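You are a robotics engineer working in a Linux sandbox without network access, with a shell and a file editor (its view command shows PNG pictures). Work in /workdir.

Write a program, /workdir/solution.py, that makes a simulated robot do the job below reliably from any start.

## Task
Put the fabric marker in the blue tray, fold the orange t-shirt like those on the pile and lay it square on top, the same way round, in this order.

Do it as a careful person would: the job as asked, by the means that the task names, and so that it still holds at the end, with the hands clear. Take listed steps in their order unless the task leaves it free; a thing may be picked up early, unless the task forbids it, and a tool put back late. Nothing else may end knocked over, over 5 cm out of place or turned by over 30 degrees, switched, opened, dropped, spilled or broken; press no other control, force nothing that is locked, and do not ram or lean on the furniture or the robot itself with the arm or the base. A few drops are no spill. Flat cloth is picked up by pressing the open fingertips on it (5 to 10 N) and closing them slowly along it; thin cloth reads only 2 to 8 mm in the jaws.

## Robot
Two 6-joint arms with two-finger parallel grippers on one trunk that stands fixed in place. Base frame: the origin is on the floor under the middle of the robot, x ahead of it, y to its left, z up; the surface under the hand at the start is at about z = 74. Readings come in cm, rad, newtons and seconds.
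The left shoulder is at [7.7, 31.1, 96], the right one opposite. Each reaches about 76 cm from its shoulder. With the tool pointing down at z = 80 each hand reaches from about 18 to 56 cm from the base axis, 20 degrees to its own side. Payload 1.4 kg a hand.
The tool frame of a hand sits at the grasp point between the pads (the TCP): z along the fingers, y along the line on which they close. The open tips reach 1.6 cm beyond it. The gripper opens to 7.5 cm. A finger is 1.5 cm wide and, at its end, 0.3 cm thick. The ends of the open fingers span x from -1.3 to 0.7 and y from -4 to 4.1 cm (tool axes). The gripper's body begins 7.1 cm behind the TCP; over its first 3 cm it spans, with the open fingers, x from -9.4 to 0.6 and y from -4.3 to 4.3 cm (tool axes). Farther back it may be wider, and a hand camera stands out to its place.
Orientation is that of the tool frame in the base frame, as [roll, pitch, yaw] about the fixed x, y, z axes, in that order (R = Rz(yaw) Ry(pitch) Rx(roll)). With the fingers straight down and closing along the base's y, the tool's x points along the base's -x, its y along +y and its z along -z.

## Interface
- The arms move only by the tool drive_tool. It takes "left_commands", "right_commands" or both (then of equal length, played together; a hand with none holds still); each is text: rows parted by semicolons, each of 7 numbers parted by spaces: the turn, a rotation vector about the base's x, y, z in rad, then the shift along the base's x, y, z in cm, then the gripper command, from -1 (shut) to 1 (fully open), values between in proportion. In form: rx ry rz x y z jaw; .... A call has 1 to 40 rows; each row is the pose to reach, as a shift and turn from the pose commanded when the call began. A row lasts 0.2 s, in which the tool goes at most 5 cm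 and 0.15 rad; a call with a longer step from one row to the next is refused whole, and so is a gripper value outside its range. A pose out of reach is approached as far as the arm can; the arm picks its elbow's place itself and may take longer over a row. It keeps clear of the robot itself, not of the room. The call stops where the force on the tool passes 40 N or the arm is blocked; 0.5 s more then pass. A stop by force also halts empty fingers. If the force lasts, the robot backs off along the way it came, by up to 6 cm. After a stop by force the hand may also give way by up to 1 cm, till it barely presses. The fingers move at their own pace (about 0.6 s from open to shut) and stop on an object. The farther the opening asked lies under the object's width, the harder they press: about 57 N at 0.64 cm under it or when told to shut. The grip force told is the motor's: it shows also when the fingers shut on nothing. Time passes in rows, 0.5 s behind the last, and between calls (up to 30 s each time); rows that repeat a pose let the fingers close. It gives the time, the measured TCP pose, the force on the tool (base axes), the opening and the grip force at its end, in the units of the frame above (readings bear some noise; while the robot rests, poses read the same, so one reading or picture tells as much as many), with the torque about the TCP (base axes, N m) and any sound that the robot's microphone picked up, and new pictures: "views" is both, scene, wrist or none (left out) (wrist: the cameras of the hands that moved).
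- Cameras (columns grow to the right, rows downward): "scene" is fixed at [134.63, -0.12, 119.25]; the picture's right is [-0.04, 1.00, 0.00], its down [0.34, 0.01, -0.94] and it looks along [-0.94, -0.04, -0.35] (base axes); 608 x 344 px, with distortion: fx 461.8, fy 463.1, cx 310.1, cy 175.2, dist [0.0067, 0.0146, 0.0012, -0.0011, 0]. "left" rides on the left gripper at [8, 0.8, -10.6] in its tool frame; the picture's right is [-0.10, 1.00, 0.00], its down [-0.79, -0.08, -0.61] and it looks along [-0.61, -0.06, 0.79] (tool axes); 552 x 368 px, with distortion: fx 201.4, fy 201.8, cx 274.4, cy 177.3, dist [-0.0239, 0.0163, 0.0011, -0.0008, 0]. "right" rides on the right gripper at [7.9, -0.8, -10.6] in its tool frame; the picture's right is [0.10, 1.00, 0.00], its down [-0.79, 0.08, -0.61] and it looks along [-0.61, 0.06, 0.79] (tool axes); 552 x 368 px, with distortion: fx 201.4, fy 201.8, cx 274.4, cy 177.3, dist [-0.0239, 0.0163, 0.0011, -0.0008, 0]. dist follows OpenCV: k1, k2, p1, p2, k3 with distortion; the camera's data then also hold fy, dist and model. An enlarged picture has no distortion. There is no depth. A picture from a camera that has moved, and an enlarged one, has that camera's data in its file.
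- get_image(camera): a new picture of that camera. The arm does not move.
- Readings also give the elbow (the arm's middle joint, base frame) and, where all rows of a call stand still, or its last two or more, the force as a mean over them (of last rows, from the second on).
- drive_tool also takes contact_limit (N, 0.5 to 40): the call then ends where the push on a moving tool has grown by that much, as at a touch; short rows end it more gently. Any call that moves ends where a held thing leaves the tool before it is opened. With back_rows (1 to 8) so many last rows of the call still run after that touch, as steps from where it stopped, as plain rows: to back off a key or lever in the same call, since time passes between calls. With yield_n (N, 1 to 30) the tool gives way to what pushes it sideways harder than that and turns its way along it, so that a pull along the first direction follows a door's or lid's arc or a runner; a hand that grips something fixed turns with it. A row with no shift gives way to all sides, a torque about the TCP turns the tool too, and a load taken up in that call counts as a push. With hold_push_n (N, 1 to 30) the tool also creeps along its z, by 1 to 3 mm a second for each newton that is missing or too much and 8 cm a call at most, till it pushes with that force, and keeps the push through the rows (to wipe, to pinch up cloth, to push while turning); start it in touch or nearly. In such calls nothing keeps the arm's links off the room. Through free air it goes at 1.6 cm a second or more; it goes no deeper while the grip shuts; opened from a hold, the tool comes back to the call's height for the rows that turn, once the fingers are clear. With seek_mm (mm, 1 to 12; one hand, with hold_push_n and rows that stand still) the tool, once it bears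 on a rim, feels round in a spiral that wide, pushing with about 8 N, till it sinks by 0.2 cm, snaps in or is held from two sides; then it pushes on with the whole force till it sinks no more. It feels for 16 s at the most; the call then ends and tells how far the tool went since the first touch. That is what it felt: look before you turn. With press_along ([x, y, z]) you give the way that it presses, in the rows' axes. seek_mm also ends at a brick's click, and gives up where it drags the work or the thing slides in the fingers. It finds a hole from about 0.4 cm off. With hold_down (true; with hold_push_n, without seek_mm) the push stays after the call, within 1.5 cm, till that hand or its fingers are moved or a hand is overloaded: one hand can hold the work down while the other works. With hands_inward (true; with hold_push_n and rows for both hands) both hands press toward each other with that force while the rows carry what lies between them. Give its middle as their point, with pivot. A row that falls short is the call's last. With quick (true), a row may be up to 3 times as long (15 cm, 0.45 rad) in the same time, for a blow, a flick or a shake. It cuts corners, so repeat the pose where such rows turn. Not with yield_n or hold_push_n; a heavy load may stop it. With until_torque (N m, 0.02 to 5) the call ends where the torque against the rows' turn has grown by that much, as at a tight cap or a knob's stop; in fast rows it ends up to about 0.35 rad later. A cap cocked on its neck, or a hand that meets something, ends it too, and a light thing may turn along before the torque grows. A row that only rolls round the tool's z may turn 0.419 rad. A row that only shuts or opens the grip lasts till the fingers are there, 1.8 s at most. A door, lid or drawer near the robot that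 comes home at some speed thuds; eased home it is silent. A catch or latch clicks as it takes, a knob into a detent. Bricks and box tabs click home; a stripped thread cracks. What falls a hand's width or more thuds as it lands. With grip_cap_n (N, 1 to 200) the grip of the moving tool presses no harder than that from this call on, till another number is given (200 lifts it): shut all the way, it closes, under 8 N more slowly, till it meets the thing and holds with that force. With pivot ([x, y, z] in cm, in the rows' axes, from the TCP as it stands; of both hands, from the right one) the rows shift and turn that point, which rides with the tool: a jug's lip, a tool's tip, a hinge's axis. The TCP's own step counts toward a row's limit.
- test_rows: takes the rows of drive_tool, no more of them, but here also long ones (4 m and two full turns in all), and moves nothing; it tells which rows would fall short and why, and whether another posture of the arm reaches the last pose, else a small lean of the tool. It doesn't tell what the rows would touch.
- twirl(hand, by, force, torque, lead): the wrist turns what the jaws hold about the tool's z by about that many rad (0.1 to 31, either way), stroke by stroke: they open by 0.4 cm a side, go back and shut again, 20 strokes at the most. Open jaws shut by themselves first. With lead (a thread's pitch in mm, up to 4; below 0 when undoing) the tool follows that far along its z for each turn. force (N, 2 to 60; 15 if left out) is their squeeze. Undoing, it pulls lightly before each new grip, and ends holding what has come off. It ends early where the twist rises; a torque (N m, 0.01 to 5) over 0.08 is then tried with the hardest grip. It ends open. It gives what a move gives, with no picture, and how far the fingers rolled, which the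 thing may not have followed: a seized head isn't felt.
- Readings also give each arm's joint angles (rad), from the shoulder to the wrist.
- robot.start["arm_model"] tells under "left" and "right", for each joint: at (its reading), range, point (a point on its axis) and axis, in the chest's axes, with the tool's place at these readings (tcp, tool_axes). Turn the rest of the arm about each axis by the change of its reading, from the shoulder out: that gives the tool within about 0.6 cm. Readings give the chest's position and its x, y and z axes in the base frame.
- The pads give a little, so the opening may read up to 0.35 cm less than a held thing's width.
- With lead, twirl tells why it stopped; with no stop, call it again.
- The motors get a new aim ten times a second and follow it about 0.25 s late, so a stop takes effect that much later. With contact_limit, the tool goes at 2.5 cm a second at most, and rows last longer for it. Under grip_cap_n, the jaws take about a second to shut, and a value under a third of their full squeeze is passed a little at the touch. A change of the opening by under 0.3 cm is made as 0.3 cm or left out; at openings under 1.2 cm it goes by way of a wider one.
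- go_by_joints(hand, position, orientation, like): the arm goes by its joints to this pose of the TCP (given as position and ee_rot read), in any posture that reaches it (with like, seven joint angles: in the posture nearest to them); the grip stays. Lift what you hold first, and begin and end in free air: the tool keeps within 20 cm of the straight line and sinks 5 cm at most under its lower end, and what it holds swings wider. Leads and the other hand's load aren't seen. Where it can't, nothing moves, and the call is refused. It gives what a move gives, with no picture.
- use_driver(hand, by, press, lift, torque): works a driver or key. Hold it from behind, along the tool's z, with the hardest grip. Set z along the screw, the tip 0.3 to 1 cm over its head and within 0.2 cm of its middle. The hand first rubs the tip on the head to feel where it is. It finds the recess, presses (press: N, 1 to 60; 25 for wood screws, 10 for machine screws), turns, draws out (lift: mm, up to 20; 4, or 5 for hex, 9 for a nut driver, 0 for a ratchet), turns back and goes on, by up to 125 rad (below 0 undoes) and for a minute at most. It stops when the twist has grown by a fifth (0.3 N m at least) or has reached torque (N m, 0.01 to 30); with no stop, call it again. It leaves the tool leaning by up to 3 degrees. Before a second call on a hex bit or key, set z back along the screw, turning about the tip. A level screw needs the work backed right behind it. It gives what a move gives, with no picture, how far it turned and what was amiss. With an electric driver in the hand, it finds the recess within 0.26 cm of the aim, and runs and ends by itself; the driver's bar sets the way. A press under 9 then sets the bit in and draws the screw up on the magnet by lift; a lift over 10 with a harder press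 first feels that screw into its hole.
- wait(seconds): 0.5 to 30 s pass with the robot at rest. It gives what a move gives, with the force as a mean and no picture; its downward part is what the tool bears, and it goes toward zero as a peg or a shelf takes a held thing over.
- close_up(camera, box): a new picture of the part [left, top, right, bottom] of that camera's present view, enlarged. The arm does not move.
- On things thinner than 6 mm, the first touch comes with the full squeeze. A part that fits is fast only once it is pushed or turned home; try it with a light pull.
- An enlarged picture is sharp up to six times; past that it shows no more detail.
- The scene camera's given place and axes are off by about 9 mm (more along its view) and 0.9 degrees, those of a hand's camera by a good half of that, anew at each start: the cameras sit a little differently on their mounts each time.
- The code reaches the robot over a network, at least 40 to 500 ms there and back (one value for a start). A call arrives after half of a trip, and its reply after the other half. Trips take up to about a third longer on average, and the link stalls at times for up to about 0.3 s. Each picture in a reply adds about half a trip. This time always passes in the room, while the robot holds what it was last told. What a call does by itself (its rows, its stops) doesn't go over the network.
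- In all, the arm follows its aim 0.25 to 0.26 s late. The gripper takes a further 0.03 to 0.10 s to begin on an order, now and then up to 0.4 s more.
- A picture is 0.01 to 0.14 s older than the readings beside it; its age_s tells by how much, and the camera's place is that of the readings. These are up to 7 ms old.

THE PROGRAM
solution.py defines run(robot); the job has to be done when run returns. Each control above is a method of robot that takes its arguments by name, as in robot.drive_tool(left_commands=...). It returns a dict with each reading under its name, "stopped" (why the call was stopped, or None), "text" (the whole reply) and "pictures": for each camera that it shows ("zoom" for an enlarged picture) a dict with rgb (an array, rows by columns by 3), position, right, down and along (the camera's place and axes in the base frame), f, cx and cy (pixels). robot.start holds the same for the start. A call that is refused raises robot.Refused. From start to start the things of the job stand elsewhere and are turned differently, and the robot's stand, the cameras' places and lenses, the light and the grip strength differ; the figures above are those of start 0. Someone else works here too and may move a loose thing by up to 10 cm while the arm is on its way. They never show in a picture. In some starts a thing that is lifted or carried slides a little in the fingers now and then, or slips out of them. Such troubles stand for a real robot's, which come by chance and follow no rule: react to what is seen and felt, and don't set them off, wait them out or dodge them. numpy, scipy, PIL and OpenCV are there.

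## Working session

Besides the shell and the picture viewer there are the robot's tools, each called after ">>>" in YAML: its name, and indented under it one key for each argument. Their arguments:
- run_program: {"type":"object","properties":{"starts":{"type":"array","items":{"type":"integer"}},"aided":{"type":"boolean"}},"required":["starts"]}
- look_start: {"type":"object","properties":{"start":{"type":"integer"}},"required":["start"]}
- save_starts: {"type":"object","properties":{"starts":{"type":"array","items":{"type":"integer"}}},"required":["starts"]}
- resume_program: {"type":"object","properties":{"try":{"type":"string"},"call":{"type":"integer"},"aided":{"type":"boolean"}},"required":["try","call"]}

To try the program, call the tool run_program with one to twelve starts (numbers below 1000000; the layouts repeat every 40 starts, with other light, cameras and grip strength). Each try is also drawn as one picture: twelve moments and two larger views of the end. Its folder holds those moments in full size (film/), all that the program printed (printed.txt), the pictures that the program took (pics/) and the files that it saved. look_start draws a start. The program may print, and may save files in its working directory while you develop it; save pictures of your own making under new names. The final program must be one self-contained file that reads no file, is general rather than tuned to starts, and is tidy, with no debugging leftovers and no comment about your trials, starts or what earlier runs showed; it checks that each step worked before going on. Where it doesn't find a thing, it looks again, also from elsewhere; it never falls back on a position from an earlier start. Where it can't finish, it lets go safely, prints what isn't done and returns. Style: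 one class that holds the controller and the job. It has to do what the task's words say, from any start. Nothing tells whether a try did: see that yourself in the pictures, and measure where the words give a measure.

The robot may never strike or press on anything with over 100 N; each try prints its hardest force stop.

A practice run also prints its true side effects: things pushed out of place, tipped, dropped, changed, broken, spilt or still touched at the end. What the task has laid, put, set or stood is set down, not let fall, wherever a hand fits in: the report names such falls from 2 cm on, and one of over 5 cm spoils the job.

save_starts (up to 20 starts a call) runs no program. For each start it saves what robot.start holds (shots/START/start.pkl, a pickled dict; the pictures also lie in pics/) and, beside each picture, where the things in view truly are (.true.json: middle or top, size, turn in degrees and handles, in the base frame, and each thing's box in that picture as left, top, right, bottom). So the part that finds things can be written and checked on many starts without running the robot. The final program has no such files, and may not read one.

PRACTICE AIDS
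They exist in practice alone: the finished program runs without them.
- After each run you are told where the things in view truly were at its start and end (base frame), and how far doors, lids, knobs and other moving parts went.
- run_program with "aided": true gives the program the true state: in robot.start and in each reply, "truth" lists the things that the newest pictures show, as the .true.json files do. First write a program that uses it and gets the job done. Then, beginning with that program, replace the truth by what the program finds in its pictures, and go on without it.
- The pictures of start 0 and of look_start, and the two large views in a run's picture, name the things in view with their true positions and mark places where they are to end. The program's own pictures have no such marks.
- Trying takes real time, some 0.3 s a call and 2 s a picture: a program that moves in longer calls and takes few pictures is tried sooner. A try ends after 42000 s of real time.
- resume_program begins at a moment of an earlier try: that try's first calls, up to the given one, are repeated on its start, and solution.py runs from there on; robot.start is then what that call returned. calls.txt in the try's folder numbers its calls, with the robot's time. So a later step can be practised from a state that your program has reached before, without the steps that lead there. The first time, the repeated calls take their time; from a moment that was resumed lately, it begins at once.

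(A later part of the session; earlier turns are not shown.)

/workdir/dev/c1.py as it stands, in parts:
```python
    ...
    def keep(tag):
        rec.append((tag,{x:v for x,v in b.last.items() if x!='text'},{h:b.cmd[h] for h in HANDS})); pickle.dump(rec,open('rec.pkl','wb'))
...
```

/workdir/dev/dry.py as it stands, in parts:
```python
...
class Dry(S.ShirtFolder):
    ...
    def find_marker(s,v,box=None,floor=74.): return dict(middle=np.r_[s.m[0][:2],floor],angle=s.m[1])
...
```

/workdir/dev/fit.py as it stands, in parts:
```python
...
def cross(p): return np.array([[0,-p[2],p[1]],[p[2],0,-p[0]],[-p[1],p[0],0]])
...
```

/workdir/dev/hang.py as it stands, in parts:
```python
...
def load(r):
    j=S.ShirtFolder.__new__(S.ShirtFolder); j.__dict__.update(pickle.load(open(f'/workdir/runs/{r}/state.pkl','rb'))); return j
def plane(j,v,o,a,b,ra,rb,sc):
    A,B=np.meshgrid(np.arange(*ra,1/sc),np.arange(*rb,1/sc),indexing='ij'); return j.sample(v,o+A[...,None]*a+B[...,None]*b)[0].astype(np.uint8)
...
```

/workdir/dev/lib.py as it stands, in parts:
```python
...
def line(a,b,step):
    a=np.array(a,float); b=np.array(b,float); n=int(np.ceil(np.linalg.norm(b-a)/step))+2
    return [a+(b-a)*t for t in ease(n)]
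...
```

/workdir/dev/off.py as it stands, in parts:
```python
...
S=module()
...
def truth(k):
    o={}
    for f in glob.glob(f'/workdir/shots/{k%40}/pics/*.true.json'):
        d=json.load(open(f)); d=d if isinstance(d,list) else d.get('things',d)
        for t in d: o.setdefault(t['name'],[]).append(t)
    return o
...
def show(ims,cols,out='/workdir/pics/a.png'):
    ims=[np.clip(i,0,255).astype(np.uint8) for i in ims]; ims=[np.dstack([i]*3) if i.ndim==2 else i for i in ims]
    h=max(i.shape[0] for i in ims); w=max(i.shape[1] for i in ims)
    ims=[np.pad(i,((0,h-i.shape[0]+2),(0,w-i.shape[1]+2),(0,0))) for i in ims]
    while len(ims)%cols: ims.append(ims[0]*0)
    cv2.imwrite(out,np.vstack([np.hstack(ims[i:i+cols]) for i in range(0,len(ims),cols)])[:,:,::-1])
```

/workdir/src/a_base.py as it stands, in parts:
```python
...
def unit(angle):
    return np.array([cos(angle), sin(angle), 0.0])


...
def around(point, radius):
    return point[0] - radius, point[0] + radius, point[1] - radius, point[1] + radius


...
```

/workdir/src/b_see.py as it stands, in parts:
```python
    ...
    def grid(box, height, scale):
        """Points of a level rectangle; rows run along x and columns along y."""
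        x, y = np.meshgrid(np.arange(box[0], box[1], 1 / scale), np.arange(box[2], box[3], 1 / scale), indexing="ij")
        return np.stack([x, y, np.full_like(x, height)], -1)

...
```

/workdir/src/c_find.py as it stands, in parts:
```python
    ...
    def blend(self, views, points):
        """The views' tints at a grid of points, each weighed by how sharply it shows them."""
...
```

```bash
cd /workdir; ls runs | tail -20; ls runs/019_start12; for k in 12 14 16 18; do echo "== $k"; cut -c1-260 runs/019_start$k/out.txt | grep -v "^tour" | head -60; done
```

```text
016_start5
016_start6
016_start7
016_start8
016_start9
017_start0
018_start0
018_start1
019_start0
019_start12
019_start13
019_start14
019_start15
019_start16
019_start17
019_start18
019_start19
019_start20
019_start7
019_start8
calls.txt
film
film.png
out.txt
pics
printed.txt
solution.py
state.pkl
== 12
layout 12 {}
rest:591 t=15.8 real=58 | l [27.1 45. 98.9] d[ 0.1 0. -0.1] a0 w7.50 Fz-1 | r [ 26.9 -45. 98.9] d[-0.1 -0. -0.1] a0 w7.50 Fz-1
  > shirt {'hem': [19.06, -0.47, 74.23], 'angle': 0.07, 'length': 44.19, 'half_span': 25.61}
  > pile {'middle': [29.22, -29.91, 79.7], 'angle': 0.02, 'length': 21.8, 'width': 17.94}
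  > tray {'middle': [57.15, -35.69, 74.4], 'angle': 1.87, 'length': 19.67, 'width': 9.36}
  > marker {'middle': [46.12, 38.42, 74.0], 'angle': 2.31, 'score': 0.64}
  > hold right None
  > hold left [-0.83  0.    0.  ]
pick_marker:883 t=26.2 real=99 | l [46.2 38.1 82.3] d[ 0.1 -0.3 -0. ] a1 w7.50 Fz0
pick_marker:893 t=27.7 real=106 | l [46.1 38.4 78.4] d[-0.1 -0. 0. ] a0 w4.39 Fz0
lower:904 t=30.1 real=112 | l [46.1 38.4 74.4] d[-0.1 0. 0.1] a0 w4.39 Fz3
pick_marker:896 t=31.5 real=117 | l [46.2 38.5 74.4] d[-0. 0.1 0.1] a0 w1.48 Fz2
pick_marker:899 t=32.7 real=123 | l [46.4 38.4 78.3] d[ 0.2 0.1 -0.2] a0 w1.46 Fz-1
  > hold left [1.19 0.   0.  ]
carry_marker:924 t=39.1 real=148 | l [27.7 24.8 78.5] d[-0.3 -0.2 -0. ] a1 w1.46 Fz0
lower:904 t=41.5 real=159 | l [27.9 25.1 74.5] d[-0.1 0.1 0.2] a1 w1.46 Fz4
set_marker_down:933 t=43.7 real=166 | l [28.5 25.2 78.5] d[0.5 0.2 0.1] a1 w2.56 Fz-1
rise:939 t=45.1 real=169 | l [28.3 25.1 88.5] d[0.3 0.1 0.2] a1 w7.47 Fz-1
rise:941 t=47.8 real=178 | l [27.2 45.1 98.9] d[ 0.2 0.1 -0.1] a0 w7.47 Fz-2
  > tray {'middle': [57.15, -35.69, 74.4], 'angle': 1.87, 'length': 19.67, 'width': 9.36}
  > marker {'middle': [17.43, -49.79, 74.0], 'angle': 4.92, 'score': 0.82}
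  > hold right [-1.36  0.    0.  ]
  > hold right [-1.36  0.    0.  ]
pick_marker:883 t=51.2 real=186 | r [ 17.3 -49.9 82.3] d[-0.1 -0.1 -0.1] a0 w7.50 Fz2
  > hold right [-1.6  0.   0. ]
pick_marker:883 t=52.7 real=191 | r [ 15.6 -47.1 82.4] d[0.1 0.1 0. ] a0 w7.50 Fz-1
  > hold right [-1.58  0.    0.  ]
pick_marker:883 t=54.2 real=195 | r [ 18.4 -51. 82.4] d[ 0. -0.1 0. ] a0 w7.50 Fz1
  > hold right [-0.04  0.    0.  ]
pick_marker:883 t=57.7 real=203 | r [ 16.5 -43.5 82.3] d[0. 0. 0.] a0 w7.50 Fz0 STOP None..None["rightrow 12 (row 12: the arm would meet the robot's body; short by 0.4 cm and 0.052 rad)"]
pick_marker:883 t=58.5 real=205 | r [ 16.6 -43.5 82.3] d[0. 0. 0.] a0 w7.50 Fz0 STOP None..None["rightrow 1 (row 1: the arm would meet the robot's body; short by 0.4 cm and 0.035 rad)"]
Traceback (most recent call last):
  File "solution.py", line 1185, in run
    try: (WORK(j) if 'WORK' in globals() else j.work())
                                              ~~~~~~^^
  File "solution.py", line 1128, in work
    self.stow_marker(views)
    ~~~~~~~~~~~~~~~~^^^^^^^
  File "solution.py", line 952, in stow_marker
    held = self.pick_marker(hand, marker, tray)
  File "solution.py", line 883, in pick_marker
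    self.must_move(**{hand: over + [(above, axes, OPEN)]})
    ~~~~~~~~~~~~~~^^^^^^^^^^^^^^^^^^^^^^^^^^^^^^^^^^^^^^^^
  File "solution.py", line 325, in must_move
    raise Failed(f"an arm did not get through ({self.last['stopped'] or 'it fell short'})")
<run_path>.Failed: an arm did not get through (it fell short)

== 14
layout 14 {'pr': 0.3}
rest:591 t=21.2 real=70 | l [26.9 45. 98.9] d[-0.1 -0. -0.1] a0 w7.50 Fz-2 | r [ 27. -45. 98.9] d[ 0. -0. -0.1] a0 w7.50 Fz-1
  > shirt {'hem': [19.19, -0.04, 74.23], 'angle': 0.07, 'length': 44.01, 'half_span': 25.48}
  > pile {'middle': [31.0, -36.65, 79.6], 'angle': 0.08, 'length': 21.85, 'width': 17.98}
  > tray {'middle': [58.38, -36.18, 74.4], 'angle': 1.98, 'length': 19.98, 'width': 9.37}
  > marker {'middle': [43.88, 34.97, 74.0], 'angle': 2.34, 'score': 0.72}
  > hold right None
  > hold left [-0.8  0.   0. ]
pick_marker:883 t=34.3 real=122 | l [43.9 34.8 82.3] d[-0. -0.2 -0.1] a0 w7.50 Fz0
pick_marker:893 t=36.7 real=132 | l [44. 34.9 78.5] d[-0.1 0. 0.1] a1 w4.40 Fz1
lower:904 t=39.5 real=139 | l [44. 34.9 74.3] d[-0.1 0. -0. ] a0 w4.40 Fz1
pick_marker:896 t=41.0 real=146 | l [43.9 34.9 74.2] d[-0.2 0. -0.1] a0 w1.50 Fz1
pick_marker:899 t=42.5 real=153 | l [44.2 34.9 78.4] d[ 0.2 -0. -0.2] a0 w1.50 Fz-1
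  > hold left [1.2 0.  0. ]
carry_marker:924 t=49.1 real=180 | l [27.9 26. 78.4] d[-0.1 -0. -0.1] a0 w1.50 Fz-1
lower:904 t=51.9 real=191 | l [27.8 25.9 74.2] d[-0.2 -0.1 -0. ] a1 w1.50 Fz1
set_marker_down:933 t=54.2 real=199 | l [28.3 25.9 78.5] d[ 0.3 -0.1 0.1] a0 w2.60 Fz-0
rise:939 t=55.9 real=205 | l [28.2 25.9 88.5] d[ 0.2 -0.1 0.2] a0 w7.48 Fz-1
rise:941 t=59.4 real=216 | l [27. 45.1 98.9] d[-0. 0.1 -0.1] a0 w7.48 Fz-2
  > tray {'middle': [58.38, -36.18, 74.4], 'angle': 1.98, 'length': 19.98, 'width': 9.37}
  > marker {'middle': [27.81, 25.89, 74.0], 'angle': 4.35, 'score': 0.85}
  > hold right [1.21 0.5  0.  ]
  > hold right [1.21 0.5  0.  ]
pick_marker:883 t=66.2 real=234 | r [26.3 22.5 81.5] d[-0.2 -0.1 0. ] a0 w7.50 Fz1
  > hold right [1.21 0.6  0.  ]
pick_marker:883 t=68.4 real=240 | r [27. 24.6 80.7] d[-0.1 -0.4 -0.4] a1 w7.50 Fz1
pick_marker:893 t=70.8 real=246 | r [28.3 28.1 78.5] d[0.2 0.5 0.7] a0 w4.44 Fz0
lower:904 t=73.5 real=251 | r [28.8 29.7 75.6] d[-0.1 -0. 1.1] a0 w4.44 Fz6
pick_marker:896 t=75.2 real=255 | r [28.5 30.1 75.6] d[-0.4 0.4 1.1] a1 w1.86 Fz4
pick_marker:899 t=76.8 real=259 | r [28.6 29.7 77.7] d[-0.4 -0.1 -0.9] a1 w1.86 Fz-1
  > hold right [-1.16  0.6   0.  ]
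carry_marker:924 t=84.4 real=280 | r [ 58.4 -36.5 79.1] d[-0.1 -0.1 0. ] a0 w1.86 Fz0
lower:904 t=87.8 real=291 | r [ 58.7 -36.5 76.9] d[ 0.2 -0. 2.2] a1 w1.86 Fz7
set_marker_down:933 t=90.2 real=296 | r [ 57.6 -34.3 77.6] d[-0. 0.1 -0.6] a1 w2.96 Fz-0
rise:939 t=92.0 real=299 | r [ 56.1 -30.6 86.6] d[ 0.1 0.2 -0.4] a0 w7.50 Fz-2
rise:941 t=96.0 real=307 | r [ 27. -45. 99.] d[-0. 0. 0.] a0 w7.50 Fz-1
  > tray {'middle': [58.77, -36.36, 74.4], 'angle': 1.98, 'length': 19.65, 'width': 9.35}
  > marker {'middle': [17.63, -6.61, 74.0], 'angle': 4.95, 'score': 0.78}
  > hold right [1.81 0.   0.  ]
  > hold right [1.81 0.   0.  ]
pick_marker:883 t=102.4 real=322 | r [17.3 -6.5 87. ] d[0. 0. 0.] a0 w7.50 Fz0 STOP None..None["rightrow 18 (row 18: the arm would meet the robot's body; short by 1.0 cm and 0.0 rad)"]
pick_marker:883 t=103.5 real=325 | r [17.3 -6.5 86.9] d[0. 0. 0.] a0 w7.50 Fz1 STOP None..None["rightrow 1 (row 1: the arm would meet the robot's body; short by 1.2 cm and 0.017 rad)"]
Traceback (most recent call last):
  File "solution.py", line 1185, in run
    try: (WORK(j) if 'WORK' in globals() else j.work())
                                              ~~~~~~^^
  File "solution.py", line 1128, in work
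    self.stow_marker(views)
    ~~~~~~~~~~~~~~~~^^^^^^^
  File "solution.py", line 952, in stow_marker
    held = self.pick_marker(hand, marker, tray)
  File "solution.py", line 883, in pick_marker
    self.must_move(**{hand: over + [(above, axes, OPEN)]})
    ~~~~~~~~~~~~~~^^^^^^^^^^^^^^^^^^^^^^^^^^^^^^^^^^^^^^^^
  File "solution.py", line 325, in must_move
    raise Failed(f"an arm did not get through ({self.last['stopped'] or 'it fell short'})")
<run_path>.Failed: an arm did not get through (it fell short)

== 16
layout 16 {'inset': 2.8, 'w2': 4.4}
rest:591 t=18.1 real=64 | l [27. 45. 98.8] d[-0. -0. -0.2] a0 w7.49 Fz-1 | r [ 26.9 -45. 98.8] d[-0.1 -0. -0.2] a0 w7.49 Fz0
  > shirt {'hem': [21.13, -0.76, 74.23], 'angle': 0.06, 'length': 42.57, 'half_span': 25.33}
  > pile {'middle': [30.92, -35.16, 79.3], 'angle': 0.12, 'length': 21.88, 'width': 17.72}
  > tray {'middle': [58.25, -38.25, 74.4], 'angle': 1.57, 'length': 18.75, 'width': 8.75}
  > marker {'middle': [47.75, 36.62, 74.0], 'angle': 2.7, 'score': 0.69}
  > hold right None
  > hold left [-0.44  0.    0.  ]
pick_marker:883 t=28.7 real=110 | l [47.8 36.6 82.5] d[ 0. -0.1 0.2] a0 w7.49 Fz1
pick_marker:893 t=30.5 real=116 | l [47.8 36.5 78.3] d[-0.1 -0. -0.1] a0 w4.45 Fz2
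lower:904 t=33.0 real=124 | l [47.7 36.5 74.4] d[-0.1 -0. 0. ] a1 w4.45 Fz2
pick_marker:896 t=34.5 real=129 | l [47.7 36.6 74.2] d[-0.1 0. -0.1] a1 w1.48 Fz2
pick_marker:899 t=35.9 real=135 | l [48. 36.6 78.3] d[ 0.2 0.1 -0.2] a0 w1.48 Fz-0
  > hold left [1.17 0.   0.  ]
carry_marker:924 t=41.4 real=159 | l [28.8 23.9 78.4] d[-0.2 -0.1 -0.2] a1 w1.48 Fz-1
lower:904 t=43.9 real=169 | l [28.8 23.9 74.3] d[-0.2 -0.1 0.1] a1 w1.48 Fz4
set_marker_down:933 t=46.1 real=175 | l [29.4 23.9 78.6] d[ 0.4 -0.1 0.2] a0 w2.57 Fz-3
rise:939 t=47.6 real=179 | l [29.2 23.8 88.7] d[ 0.2 -0.2 0.3] a1 w7.46 Fz-1
rise:941 t=50.6 real=187 | l [27.1 45.3 99.2] d[0.1 0.3 0.2] a0 w7.46 Fz-2
  > tray {'middle': [58.34, -38.25, 74.4], 'angle': 1.57, 'length': 18.75, 'width': 8.58}
  > marker {'middle': [68.34, -52.44, 74.0], 'angle': 0.24, 'score': 0.79}
  > hold right None
  > hold left None
rise:939 t=53.9 real=195 | l [ 27.1 45.1 109.1] d[0.1 0.1 0.1] a24 w7.46 Fz-2
rise:941 t=57.0 real=202 | l [27. 45.1 99.3] d[0. 0.1 0.3] a0 w7.46 Fz-2
  > tray {'middle': [58.34, -38.25, 74.4], 'angle': 1.57, 'length': 18.75, 'width': 8.58}
  > marker {'middle': [68.34, -52.44, 74.0], 'angle': 0.24, 'score': 0.79}
  > hold right None
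  > hold left None
rise:939 t=60.1 real=211 | l [ 27.2 45.1 109.1] d[0.2 0.1 0.1] a25 w7.46 Fz-2
rise:941 t=63.2 real=221 | l [27. 45. 99.] d[ 0. 0. -0.] a0 w7.46 Fz-2
  > tray {'middle': [58.34, -38.25, 74.4], 'angle': 1.57, 'length': 18.75, 'width': 8.58}
  > marker {'middle': [68.34, -52.44, 74.0], 'angle': 0.24, 'score': 0.79}
  > hold right None
  > hold left None
rise:939 t=66.5 real=229 | l [ 27. 45.2 109. ] d[0. 0.2 0. ] a24 w7.46 Fz-2
rise:941 t=69.5 real=235 | l [26.9 45. 98.9] d[-0.1 0. -0.1] a0 w7.46 Fz-2
  > tray {'middle': [58.34, -38.25, 74.4], 'angle': 1.57, 'length': 18.75, 'width': 8.58}
  > marker {'middle': [68.34, -52.44, 74.0], 'angle': 0.24, 'score': 0.79}
  > hold right None
  > hold left None
rise:939 t=72.8 real=243 | l [ 27. 44.9 109.1] d[ 0. -0.1 0.1] a23 w7.46 Fz-2
rise:941 t=75.8 real=249 | l [27. 45.1 98.9] d[-0. 0.1 -0.1] a0 w7.46 Fz-2
  > tray {'middle': [58.34, -38.25, 74.4], 'angle': 1.57, 'length': 18.75, 'width': 8.58}
  > marker {'middle': [68.34, -52.44, 74.0], 'angle': 0.24, 'score': 0.79}
  > hold right None
  > hold left None
rise:939 t=79.0 real=257 | l [ 27.2 45.1 109.1] d[0.2 0.1 0.1] a23 w7.46 Fz-1
rise:941 t=81.9 real=264 | l [27. 45.2 99. ] d[-0. 0.2 -0. ] a0 w7.46 Fz-2
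  > tray {'middle': [58.25, -38.25, 74.4], 'angle': 1.57, 'length': 18.75, 'width': 8.75}
  > marker {'middle': [68.34, -52.44, 74.0], 'angle': 0.24, 'score': 0.79}
  > hold right None
  > hold left None
rise:939 t=85.2 real=272 | l [ 27.1 45.1 109. ] d[ 0.1 0.1 -0. ] a24 w7.46 Fz-2
rise:941 t=88.1 real=279 | l [27. 45.2 99.1] d[-0. 0.2 0.1] a0 w7.46 Fz-2
  > tray {'middle': [58.34, -38.25, 74.4], 'angle': 1.57, 'length': 18.75, 'width': 8.58}
  > marker {'middle': [68.34, -52.44, 74.0], 'angle': 0.24, 'score': 0.79}
  > hold right None
  > hold left None
rise:939 t=91.4 real=292 | l [ 27.1 44.9 109.2] d[ 0.1 -0.1 0.2] a23 w7.46 Fz-2
== 18
layout 18 {}
rest:591 t=20.1 real=70 | l [27. 45.2 99. ] d[ 0. 0.2 -0. ] a1 w7.50 Fz-1 | r [ 27. -45.2 99. ] d[ 0. -0.2 -0. ] a0 w7.50 Fz-2
  > shirt {'hem': [18.52, -0.36, 74.23], 'angle': 0.07, 'length': 44.14, 'half_span': 25.6}
  > pile {'middle': [30.11, -35.78, 79.6], 'angle': 0.11, 'length': 22.08, 'width': 18.13}
  > tray {'middle': [55.44, -39.5, 74.4], 'angle': 1.4, 'length': 19.35, 'width': 9.47}
  > marker {'middle': [38.56, 29.66, 74.0], 'angle': 2.25, 'score': 0.73}
  > hold right None
  > hold left [-0.89  0.    0.  ]
pick_marker:883 t=32.5 real=116 | l [38.2 29.6 82.3] d[-0.3 -0.1 -0.1] a0 w7.50 Fz0
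pick_marker:893 t=34.6 real=124 | l [38.8 29.4 78.4] d[ 0.1 -0. 0. ] a1 w4.44 Fz1
lower:904 t=37.3 real=132 | l [38.7 29.4 74.5] d[-0. -0.1 0.2] a1 w4.44 Fz4
pick_marker:896 t=39.0 real=139 | l [39. 29.4 74.5] d[0.2 0. 0.2] a0 w1.50 Fz3
pick_marker:899 t=40.5 real=146 | l [39.3 29.3 78.6] d[ 0.5 -0.1 0. ] a1 w1.50 Fz-0
  > hold left [1.17 0.   0.  ]
carry_marker:924 t=47.1 real=174 | l [28.9 25.1 78.5] d[-0.1 0.1 -0.1] a1 w1.50 Fz-1
lower:904 t=49.8 real=185 | l [28.8 25. 74.5] d[-0.2 -0. 0.2] a1 w1.50 Fz5
set_marker_down:933 t=52.3 real=194 | l [29.3 24.9 78.5] d[ 0.3 -0.1 0.2] a0 w2.60 Fz-2
rise:939 t=54.0 real=199 | l [29.3 24.8 88.5] d[ 0.3 -0.2 0.2] a1 w7.45 Fz-2
rise:941 t=57.3 real=211 | l [27.2 45.1 99. ] d[ 0.2 0.1 -0. ] a0 w7.45 Fz-1
  > tray {'middle': [55.43, -39.49, 74.4], 'angle': 1.4, 'length': 19.36, 'width': 9.46}
  > marker {'middle': [55.04, -52.34, 74.0], 'angle': 2.88, 'score': 0.82}
  > hold right [-0.26  0.3   0.  ]
  > hold right [-0.26  0.3   0.  ]
pick_marker:883 t=62.1 real=226 | r [ 52.8 -51.5 81.6] d[-0.1 0.3 -0.4] a0 w7.50 Fz0
  > hold right [-1.78  0.    0.  ]
pick_marker:883 t=66.3 real=237 | r [ 49.7 -41.6 82.6] d[-0.2 -0. -0.2] a1 w7.50 Fz-1
pick_marker:893 t=69.0 real=244 | r [ 50.2 -40. 78.9] d[0.1 0. 0.5] a0 w4.39 Fz1
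lower:904 t=71.7 real=250 | r [ 50.1 -40. 74.6] d[-0. 0. 0.2] a1 w4.39 Fz2
pick_marker:896 t=73.3 real=254 | r [ 50.6 -40.1 74.6] d[ 0.4 -0.1 0.3] a1 w0.81 Fz4
rise:939 t=75.0 real=258 | r [ 50.4 -39.8 84.1] d[ 0.3 0.1 -0.2] a0 w7.45 Fz-1
rise:941 t=79.5 real=269 | r [ 27. -44.9 98.9] d[ 0. 0.1 -0.1] a0 w7.45 Fz-0
  > tray {'middle': [54.68, -39.37, 74.4], 'angle': 1.37, 'length': 19.34, 'width': 9.47}
  > marker {'middle': [52.71, -52.69, 74.0], 'angle': 3.03, 'score': 0.7}
  > hold right [-0.11  0.2   0.  ]
  > hold right [-0.11  0.2   0.  ]
pick_marker:883 t=83.7 real=279 | r [ 51.1 -52.4 81.8] d[-0.2 0.1 -0.4] a1 w7.45 Fz-0
  > hold right None
rise:939 t=86.6 real=285 | r [ 50.5 -52.6 93.7] d[ 0.7 -0.3 1.6] a4 w7.45 Fz-1
rise:941 t=89.8 real=292 | r [ 27.1 -45. 99.2] d[ 0.1 -0. 0.2] a0 w7.45 Fz0
  > tray {'middle': [54.68, -39.37, 74.4], 'angle': 1.37, 'length': 19.34, 'width': 9.47}
  > marker {'middle': [28.89, 24.53, 74.0], 'angle': 4.08, 'score': 0.65}
  > hold right [0.94 0.5  0.  ]
  > hold right [0.94 0.5  0.  ]
pick_marker:883 t=96.5 real=305 | r [26.7 21.6 81.5] d[-0.1 -0.1 0.1] a0 w7.45 Fz1
  > hold right [1.21 0.5  0.  ]
pick_marker:883 t=98.9 real=312 | r [27.9 22.2 81.7] d[0.2 0.2 0.2] a0 w7.45 Fz-1
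pick_marker:893 t=101.0 real=317 | r [28.4 23.9 78.1] d[0.2 0.2 0.2] a1 w4.39 Fz-0
lower:904 t=103.7 real=322 | r [28.6 25.1 74.3] d[-0.4 -0.4 -0.1] a0 w4.39 Fz4
pick_marker:896 t=105.4 real=327 | r [28.5 25.2 74.3] d[-0.5 -0.3 -0.1] a0 w1.45 Fz3
pick_marker:899 t=107.0 real=332 | r [28.6 25.1 77.6] d[-0.4 -0.4 -1. ] a1 w1.45 Fz0
  > hold right [1.37 0.5  0.  ]
carry_marker:924 t=112.9 real=351 | r [ 55. -39.3 79.1] d[ 0.2 -0.2 0.1] a1 w1.45 Fz-0
lower:904 t=116.2 real=364 | r [ 54.3 -39. 74.6] d[-0.4 0.1 -0.1] a0 w1.45 Fz1
set_marker_down:933 t=118.5 real=370 | r [ 54. -40.7 77.7] d[-0.3 0.3 -0.6] a0 w2.55 Fz-1
rise:939 t=120.1 real=374 | r [ 53.4 -44.2 86.3] d[-0.3 0.1 -1.2] a3 w7.50 Fz-1
rise:941 t=125.3 real=388 | r [ 26.8 -44.9 98.8] d[-0.2 0.1 -0.2] a0 w7.50 Fz0
  > tray {'middle': [54.68, -39.37, 74.4], 'angle': 1.37, 'length': 19.34, 'width': 9.47}
  > marker {'middle': [54.43, -38.95, 74.4], 'angle': 4.56, 'score': 0.9}
fold_sides:1017 t=131.2 real=404 | l [58.8 10.8 83.5] d[-0.2 0. 0.1] a1 w3.22 Fz-0 | r [23.9 -2.8 83. ] d[-0.2 -0.1 -0. ] a0 w3.15 Fz1
fold_sides:1026 t=135.9 real=419 | l [58.8 10.7 76.5] d[-0.2 -0. 0.1] a0 w3.22 Fz0 | r [21.1 8.2 77.1] d[0. 0.1 0.1] a1 w3.15 Fz1
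```

```bash
cd /workdir; cat dev/hang.py dev/off.py dev/tops.py dev/t_find.py dev/sheet.py; cat dev/dry.py; ls shots | wc -l
```

```text
"""hang.py run... : hanging shirt rectified, and final top view with the pile's outline"""
import sys,pickle,cv2,numpy as np,re; sys.path.insert(0,'/workdir/dev')
from off import S
def load(r):
    j=S.ShirtFolder.__new__(S.ShirtFolder); j.__dict__.update(pickle.load(open(f'/workdir/runs/{r}/state.pkl','rb'))); return j
def plane(j,v,o,a,b,ra,rb,sc):
    A,B=np.meshgrid(np.arange(*ra,1/sc),np.arange(*rb,1/sc),indexing='ij'); return j.sample(v,o+A[...,None]*a+B[...,None]*b)[0].astype(np.uint8)
if __name__=='__main__':
  rows=[]
  for r in sys.argv[1:]:
    j=load(r); p=j.pile; t=S.unit(p['angle']); n=S.unit(p['angle']+np.pi/2); sc=11; Z=j.keep['zooms']
    im=plane(j,Z[-3],p['middle']+t*(p['length']/2+.9+j.P['start']),-S.UP,n,(-28,4),(-16,16),sc)
    for y in(-9.45,0,9.45): cv2.line(im,(int((16+y)*sc),0),(int((16+y)*sc),400),(0,255,0),1)
    cv2.line(im,(0,28*sc),(400,28*sc),(0,255,0),1)
    ims=[im]
    for v in j.keep['final']:
        im=plane(j,v,p['middle']+S.UP*1.2+t*.5,t,n,(-16,16),(-16,16),sc); cv2.rectangle(im,(int((16-9.45)*sc),int((16-11.45)*sc)),(int((16+9.45)*sc),int((16+11.45)*sc)),(0,255,0),1); ims.append(im)
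    im=np.hstack(ims); cv2.putText(im,r,(4,16),0,.5,(255,255,0),1); rows.append(im)
  cv2.imwrite('/workdir/pics/a.png',np.vstack(rows)[...,::-1])
"""offline helpers: rebuild a survey from a run's raw.pkl"""
import sys,pickle,cv2,numpy as np,json,glob,types,os
np.set_printoptions(precision=2,suppress=True,linewidth=200)
def module():
    m=types.ModuleType('S'); src=''.join(open(f).read() for f in sorted(glob.glob('/workdir/src/*.py'))); exec(compile(src,'S','exec'),m.__dict__); return m
S=module()
class R: pass
def truth(k):
    o={}
    for f in glob.glob(f'/workdir/shots/{k%40}/pics/*.true.json'):
        d=json.load(open(f)); d=d if isinstance(d,list) else d.get('things',d)
        for t in d: o.setdefault(t['name'],[]).append(t)
    return o
def survey(k,run='014',fresh=False):
    r=R(); r.start=pickle.load(open(f'/workdir/shots/{k%40}/start.pkl','rb')); j=S.ShirtFolder(r)
    c=f'/tmp/sv_{run}_{k}.pkl'
    if os.path.exists(c) and not fresh:
        d,v=pickle.load(open(c,'rb')); j.__dict__.update(d); return j,v
    v,_,_=pickle.load(open(f'/workdir/runs/{run}_start{k}/raw.pkl','rb'))
    for h in S.HANDS: j.find_fingers(h,[x for x in v if x['camera']==h])
    j.make_map(v); pickle.dump(({a:b for a,b in j.__dict__.items() if a not in('robot','sift')},v),open(c,'wb')); return j,v
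KS=[40,43,46,49,52,55,58,61,64,67,70,73]
def show(ims,cols,out='/workdir/pics/a.png'):
    ims=[np.clip(i,0,255).astype(np.uint8) for i in ims]; ims=[np.dstack([i]*3) if i.ndim==2 else i for i in ims]
    h=max(i.shape[0] for i in ims); w=max(i.shape[1] for i in ims)
    ims=[np.pad(i,((0,h-i.shape[0]+2),(0,w-i.shape[1]+2),(0,0))) for i in ims]
    while len(ims)%cols: ims.append(ims[0]*0)
    cv2.imwrite(out,np.vstack([np.hstack(ims[i:i+cols]) for i in range(0,len(ims),cols)])[:,:,::-1])
"""tops.py run-prefix : hanging view and final top view of each start, with the pile's true outline"""
from hang import *
import glob,os
ims=[]
for d in sorted(sum((glob.glob(f'/workdir/runs/{a}*') for a in sys.argv[1:]),[]),key=lambda s:int(s.split('start')[-1])):
    r=os.path.basename(d)
    if not os.path.exists(d+'/state.pkl'): continue
    j=load(r)
    if 'final' not in j.keep: continue
    p=j.pile; t=S.unit(p['angle']); n=S.unit(p['angle']+np.pi/2); sc=9; Z=j.keep['zooms']
    a=plane(j,j.keep.get('hang',Z[-3]),p['middle']+t*(p['length']/2+2.3),-S.UP,n,(-28,4),(-16,16),sc)
    for y in(-9.45,9.45): cv2.line(a,(int((16+y)*sc),0),(int((16+y)*sc),400),(0,255,0),1)
    b=plane(j,j.keep['final'][0],p['middle']+S.UP*1.6+t*.5,t,n,(-16,16),(-16,16),sc); cv2.rectangle(b,(int((16-9.45)*sc),int((16-11.45)*sc)),(int((16+9.45)*sc),int((16+11.45)*sc)),(0,255,0),1)
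    im=np.hstack([a,b]); cv2.putText(im,r,(4,16),0,.5,(255,255,0),1); ims.append(im)
from off import show
show(ims,3)
import sys,time; sys.path.insert(0,'/workdir/dev')
from off import *
W=lambda a,p=np.pi:np.degrees(S.wrap(a,p))
for k in KS:
    j,v=survey(k,fresh='-f' in sys.argv); T=truth(k); t=time.time()
    s=j.shirt=j.find_shirt(v); t1=time.time()
    p=j.find_pile(v); t2=time.time(); tr=j.find_tray(v); t3=time.time(); m=j.find_marker(v); t4=time.time()
    P=max(T['folded orange t-shirt'],key=lambda t:t['centre'][2]); M=T['fabric marker'][0]; Y=T['blue tray'][0]
    print(k,'S',s['hem'][:2]-[19.7,-.6],'%.1f L%.1f %.1f'%(np.degrees(s['angle']-.0713),s['length'],s['half_span']),end=' ')
    print('P',(p['middle']-P['centre'],'%.1f %.1f %.1f'%(W(p['angle']-np.radians(P['yaw']+90),2*np.pi),p['length'],p['width'])) if p else None,end=' ')
    for x in (tr,j.find_tray([j.map_views[-2]] if j.map_views[-2]['camera']=='scene' else v[-2:])): print('T',((x['middle']-Y.get('top',Y.get('centre')))[:2],'%.1f %.1f %.1f'%(W(x['angle']-np.radians(Y['yaw'])),x['length'],x['width'])) if x else None,end=' ')
    print('M',((m['middle']-M['centre'])[:2],'%.1f %.2f'%(W(m['angle']-np.radians(M['yaw'])),m['score'])) if m else None)
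print(np.diff([t,t1,t2,t3,t4]))
import sys,glob,cv2,numpy as np,os
def sheet(files,out,cols=3,w=600):
    ims=[]
    for f in files:
        i=cv2.imread(f); i=cv2.resize(i,(w,int(round(w*i.shape[0]/i.shape[1]))),interpolation=cv2.INTER_AREA)
        cv2.putText(i,f.split('/')[-3][4:]+' '+os.path.basename(f)[:-4],(4,16),0,.5,(0,255,255),1); ims.append(i)
    rows=[]
    for k in range(0,len(ims),cols):
        r=ims[k:k+cols]; h=max(i.shape[0] for i in r)
        r=[np.vstack([i,np.zeros((h-i.shape[0],w,3),np.uint8)]) for i in r]
        while len(r)<cols: r.append(np.zeros((h,w,3),np.uint8))
        rows.append(np.hstack(r))
    cv2.imwrite(out,np.vstack(rows))
if __name__=='__main__':
    # sheet.py cols width run:kind:indices ...   e.g. 012_start1:zoom:0,2,-1
    fs=[]
    for a in sys.argv[3:]:
        r,kind,*ix=a.split(':'); l=[f for f in sorted(glob.glob(f'/workdir/runs/{r}/pics/*{kind}*.png')) if '/000_' not in f]
        fs+=[l[int(i)] for i in ix[0].split(',') if -len(l)<=int(i)<len(l)] if ix else l
    sheet(fs,'/workdir/pics/a.png',int(sys.argv[1]),int(sys.argv[2]))
"""kinematic dry run with the truth in place of the pictures"""
import sys,time; sys.path.insert(0,'/workdir/dev')
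from off import *
import lib,hem
from scipy.spatial.transform import Rotation as Rot
j0,v0=survey(61); SH=j0.find_shirt(v0)
ALL={}
class Fake:
    def __init__(s,k):
        s.start=pickle.load(open(f'/workdir/shots/{k%40}/start.pkl','rb')); s.k=k; s.r=dict(s.start); s.t=0; s.worst={}; s.tag=''; s.hold={}
        s.c={h:(np.array(s.r[h+'_position']),Rot.from_euler('xyz',s.r[h+'_ee_rot'])) for h in S.HANDS}
    def note(s,k,v):
        if v<s.worst.get(k,(99,))[0]: s.worst[k]=(round(float(v),1),s.tag)
        key=(k,s.tag+(' '+s.info[0] if 'beam' in k else '')); ALL[key]=min(ALL.get(key,(99,0)),(round(float(v),1),s.k,getattr(s,'info',(0,))[1:]))
    def test_rows(s,**a):
        h=list(a)[0][:-9]; w=np.array(a[h+'_commands'].split(),float); c=hem.beam(h,s.c[h][0]+w[3:6],(Rot.from_rotvec(w[:3])*s.c[h][1]).as_matrix(),(w[6]+1)*3.75)
        return dict(text='ok' if c>0 else 'would fall short')
    def drive_tool(s,**a):
        r=dict(s.r); r['stopped']=None; tr={}; W={}
        for h in S.HANDS:
            if h+'_commands' not in a: continue
            rows=np.array([[float(x) for x in l.split()] for l in a[h+'_commands'].split(';')]); assert len(rows)<=40
            p0,R0=s.c[h]; pp,Rp=p0,R0; tr[h]=[]
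            for i,w in enumerate(rows):
                p=p0+w[3:6]; R=Rot.from_rotvec(w[:3])*R0
                assert np.linalg.norm(p-pp)<=5.001 and (R*Rp.inv()).magnitude()<=.1501
                s.note('reach',10*lib.margin(h,p,R.as_matrix())); pp,Rp=p,R; tr[h].append((p,R.as_matrix()))
            W[h]=(rows[:,6]+1)*3.75; s.c[h]=(p,R); r[h+'_position']=list(p); r[h+'_ee_rot']=list(R.as_euler('xyz')); r[h+'_grip_width']=max(1.7 if 'marker' in s.tag else .6,(w[6]+1)*3.75)
        n=len(rows)
        for i in range(0,n):
            P={h:tr[h][i] if h in tr else (s.c[h][0],s.c[h][1].as_matrix()) for h in S.HANDS}
            sp={h:lib.spheres(h,*P[h]) for h in P}
            s.note('arms',hem.arms(P['left'],P['right']))
            for h in tr:
                s.info=(h[0],int(hem.pfit2.dist(hem.X,P[h][0][None],P[h][1][None],W[h][i:i+1],np.array([S.SIDE[h]]),True).argmin()),np.round(P[h][0]+P[h][1][:,2]*1.6,1).tolist(),np.round(P[h][1][:,2],2).tolist()); s.note('beam',hem.beam(h,*P[h],W[h][i])); e=s.j.error_terms(h,S.ShirtFolder.inverse(h,*P[h]))@s.j.arm_error[h]; p_,R_=P[h][0]+e[:3],S.turn(e[3:])@P[h][1]
                y=sp[h][13:].copy(); y[18:,:3]=(y[18:,:3]-P[h][0])@P[h][1]@R_.T+p_; s.note('cam',(y[-2:,2]-y[-2:,3]).min()-74); s.note('realbeam',hem.beam(h,p_,R_,W[h][i]))
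                if 'onto' not in s.tag and 'let_go' not in s.tag:
                    l=abs((y[:,:3]-s.pile['middle'])@S.turn(S.UP*s.pile['angle'])); s.note('pile',(np.linalg.norm(np.maximum(np.c_[l[:,0]-11.5,l[:,1]-9.5,y[:,2]-80.2],0),axis=1)-y[:,3]).min())
        s.t+=n*.2+.7; r['t']=s.t; s.r=r; return r
def rect(c,a,l,w,z):
    g=S.ShirtFolder.grid((-l/2,l/2,-w/2,w/2),0,4.).reshape(-1,3); return g@S.turn(S.UP*a).T+[c[0],c[1],z]
class Dry(S.ShirtFolder):
    def stow_marker(s,v):
        if not os.environ.get('NOM'): super().stow_marker(v)
    def move(s,step,push,**p):
        f=sys._getframe(1); n=[]
        while f: n.append(f.f_code.co_name); f=f.f_back
        s.robot.tag='/'.join([x for x in n if x not in('must_move','work','<module>','carry','stow_marker')][:2]); return super().move(step,push,**p)
    def survey(s): (s.rest(*S.HANDS) if os.environ.get('NOM') else s.tour(s.look)); return []
    def look(s,h): return None
    def scene_view(s,*a): return None
    def still_there(s,*a): return True
    def find_shirt(s,v): return SH
    def find_pile(s,v): return s.robot.pile
    def find_tray(s,v): return s.tray
    def find_marker(s,v,box=None,floor=74.): return dict(middle=np.r_[s.m[0][:2],floor],angle=s.m[1])
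    def set_marker_down(s,h,held): super().set_marker_down(h,held); s.m=held; s.holds.append(np.round(held[1:],1).tolist())
    def find_strip(s,v):
        a=s.FOLD_ANGLE; p=rect(s.FOLD_PLACE+S.unit(a),a,43,19,74.4); hem=s.FOLD_PLACE-S.unit(a)*20.5
        return dict(points=p,hem=hem,angle=a,u=(p-hem)@S.unit(a),v=(p-hem)@S.unit(a+np.pi/2),length=44,width=19,likeness=1,off_middle=0)
    def verdict(s,*a): return None
    def judge_pile(s,*a): return []
if __name__=='__main__':
    exec(open('/workdir/dev/var.py').read()); ks=list(map(int,sys.argv[1:]))
    for k,err,sh,pile in hem.E:
        if ks and k not in ks: continue
        T=truth(k); r=Fake(k); M=T['fabric marker'][0]; Y=T['blue tray'][0]; r.pile=pile; SH.update(sh)
        j=r.j=Dry(r); j.arm_error=err; [j.take_over(h,7.5) for h in S.HANDS]; c=Y.get('top',Y.get('centre')); j.holds=[]
        if hasattr(j,'P'): j.P=dict(j.P,**VAR.get(k,{}))
        j.tray=dict(middle=np.r_[c[:2],74.4],angle=np.radians(Y['yaw']),length=18.6,width=9.2,points=rect(c,np.radians(Y['yaw']),18,9,77)); j.m=(np.array(M['centre']),np.radians(M['yaw']))
        try: j.work()
        except S.Failed as x: print(k,'FAILED '+str(x)+' '+r.tag)
        if ks: print(k,'t=%.0f'%r.t,j.holds,' '.join('%s %.1f(%s)'%(a,b[0],b[1][:14]) for a,b in r.worst.items()))
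    for (a,tag),v in sorted(ALL.items()):
        if v[0]<dict(reach=.3,arms=2.5,beam=2,realbeam=2,cam=1.5,pile=3)[a]: print(a,tag,v)
40
```

```bash
cd /workdir/dev; cat > m1.py <<'E'
from hang import *
from off import show
ims=[]
for r,i,zz in (('019_start12',1,(2,4)),('019_start16',1,(2,4)),('019_start18',1,(2,4))):
    j=load(r); L=j.keep['looks']; Z=j.keep['zooms']; print(r,len(L),len(Z))
    v=[L[i]]+Z[zz[0]:zz[1]]
    t,sh=j.blend(v,j.grid(S.BENCH,74.9,6.0)); ims.append(np.clip(t*160,0,255))
    ims.append(L[i]['rgb'])
show(ims,2)
E
python3 m1.py
```

```text
019_start12 5 4
019_start16 10 20
019_start18 16 16
```

View /workdir/pics/a.png

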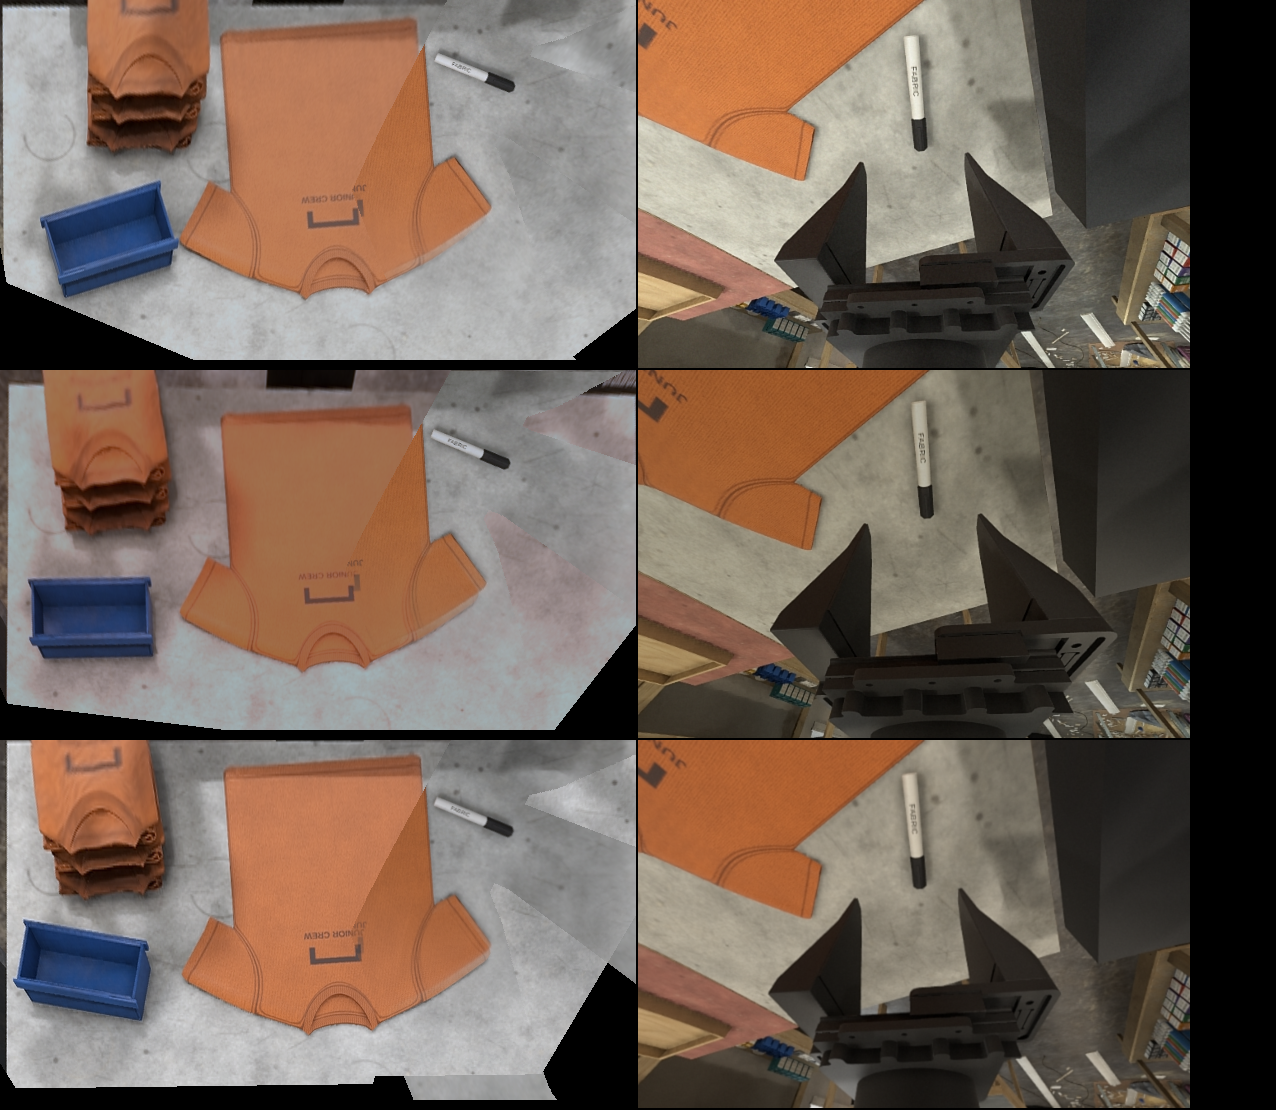

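```bash
cd /workdir/dev; cat > m2.py <<'E'
from hang import *
from off import show
ims=[]
for r,ii in (('019_start14',(0,1,2,3,4)),('019_start18',(7,8,9)),('019_start0',(0,1,2,3))):
    j=load(r); L=j.keep['looks']
    for i in ii:
        v=L[i]; tip=v['tcp']+v['tool'][:,2]*8
        t,sh=j.blend([v],j.grid(S.around(tip,16),74.9,7.0)); a=np.clip(t*160,0,255).astype(np.uint8)
        m=j.find_marker([v],S.around(tip,16))
        if m:
            e=[((m['middle']+S.unit(m['angle'])*d-tip)[:2]+16)[::-1]*7 for d in(-6.8,6.8)]
            for q in e: cv2.circle(a,tuple(int(x) for x in q),3,(255,0,0),-1)
        ims.append(np.hstack([a,cv2.resize(v['rgb'],(336,224))]))
show(ims,3)
E
python3 m2.py
```

```text
(no output)
```

View /workdir/pics/a.png

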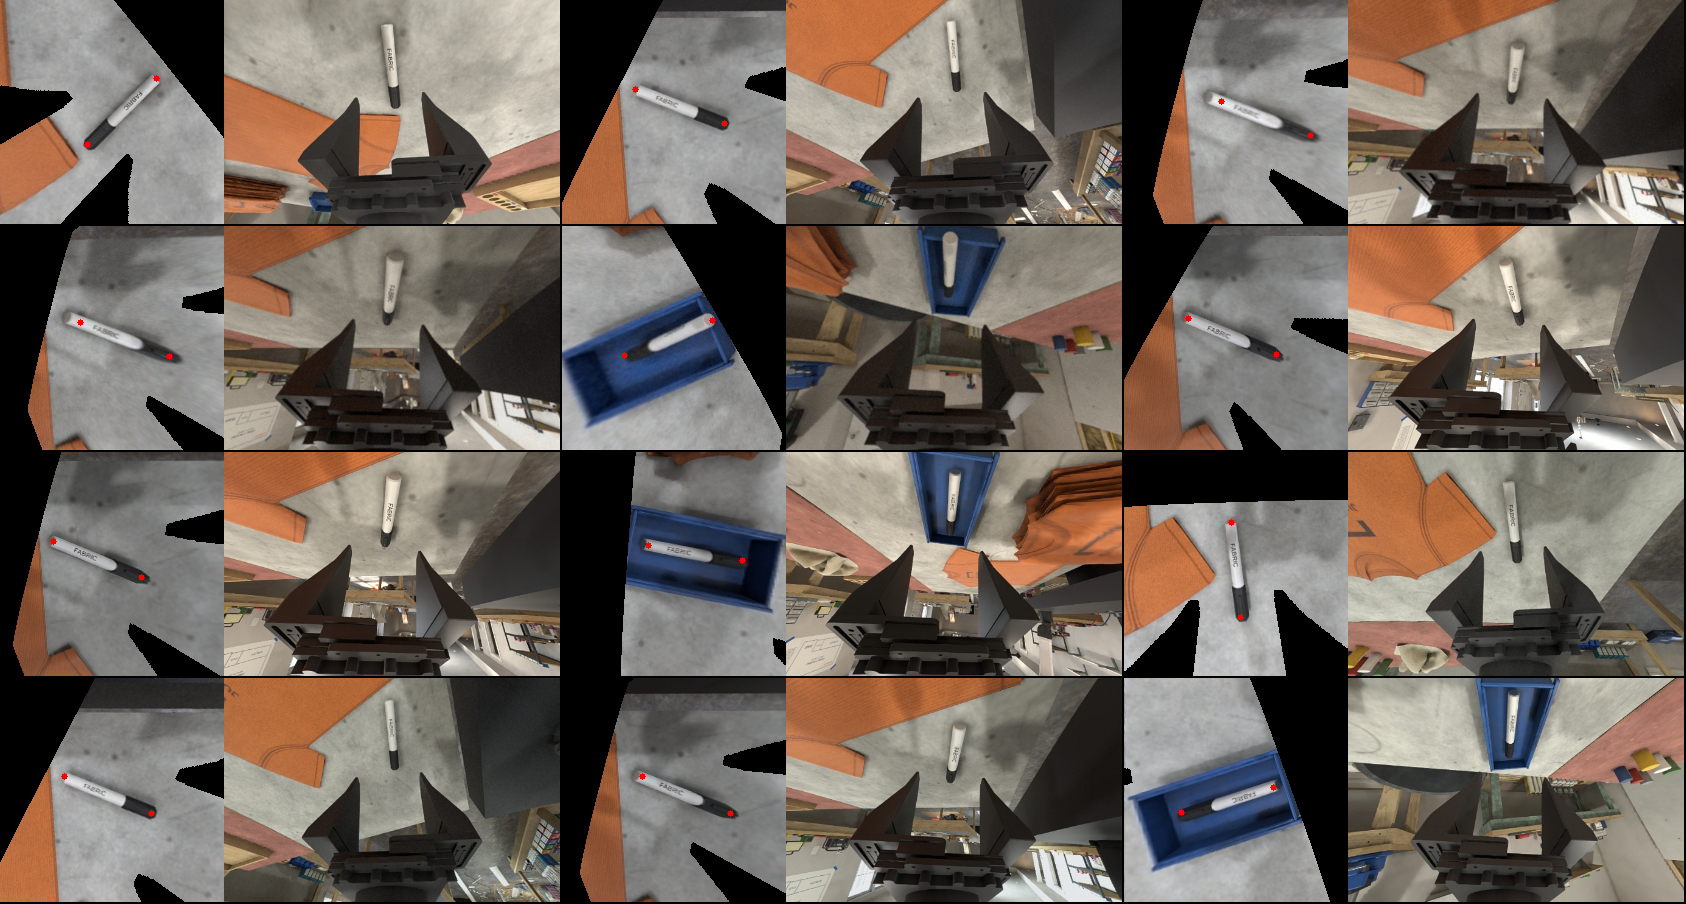

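```bash
cd /workdir/dev; cat > m3.py <<'E'
from hang import *
from off import show,truth
print(truth(12)['fabric marker'][0]); print(truth(12)['blue tray'][0])
ims=[]
for r,i in (('019_start12',0),('019_start16',0),('019_start18',0),('019_start14',0)):
    j=load(r); v=j.keep['looks'][i]; M=truth(int(r.split('start')[1]))['fabric marker'][0]
    m=j.find_marker([v],S.around(M['centre'],12)); a=m['angle']; t=S.unit(a); n=S.unit(a+np.pi/2)
    c=m['middle']+S.UP*.9; f=v['place']-c; f-=t*(f@t); f/=np.linalg.norm(f); b=np.cross(t,f)
    im=plane(j,v,c+f*.8,b,t,(-3,3),(-9,9),40)
    for x in range(-8,9): cv2.line(im,((x+9)*40,0),((x+9)*40,20),(255,0,0),1)
    for y in(-1,1): cv2.line(im,(0,(y+3)*40),(30,(y+3)*40),(255,0,0),1)
    ims.append(im)
show(ims,2)
E
python3 m3.py
```

```text
{'name': 'fabric marker', 'centre': [46.7, 37.9, 74.8], 'size': [13.6, 2.0, 1.7], 'yaw': -47.0, 'tilt': 0, 'foot_top_z': [74.0, 75.7], 'box': [470, 181, 485, 209]}
{'name': 'blue tray', 'top': [57.6, -35.8, 74.4], 'size': [17.0, 7.0], 'yaw': -73.0}
```

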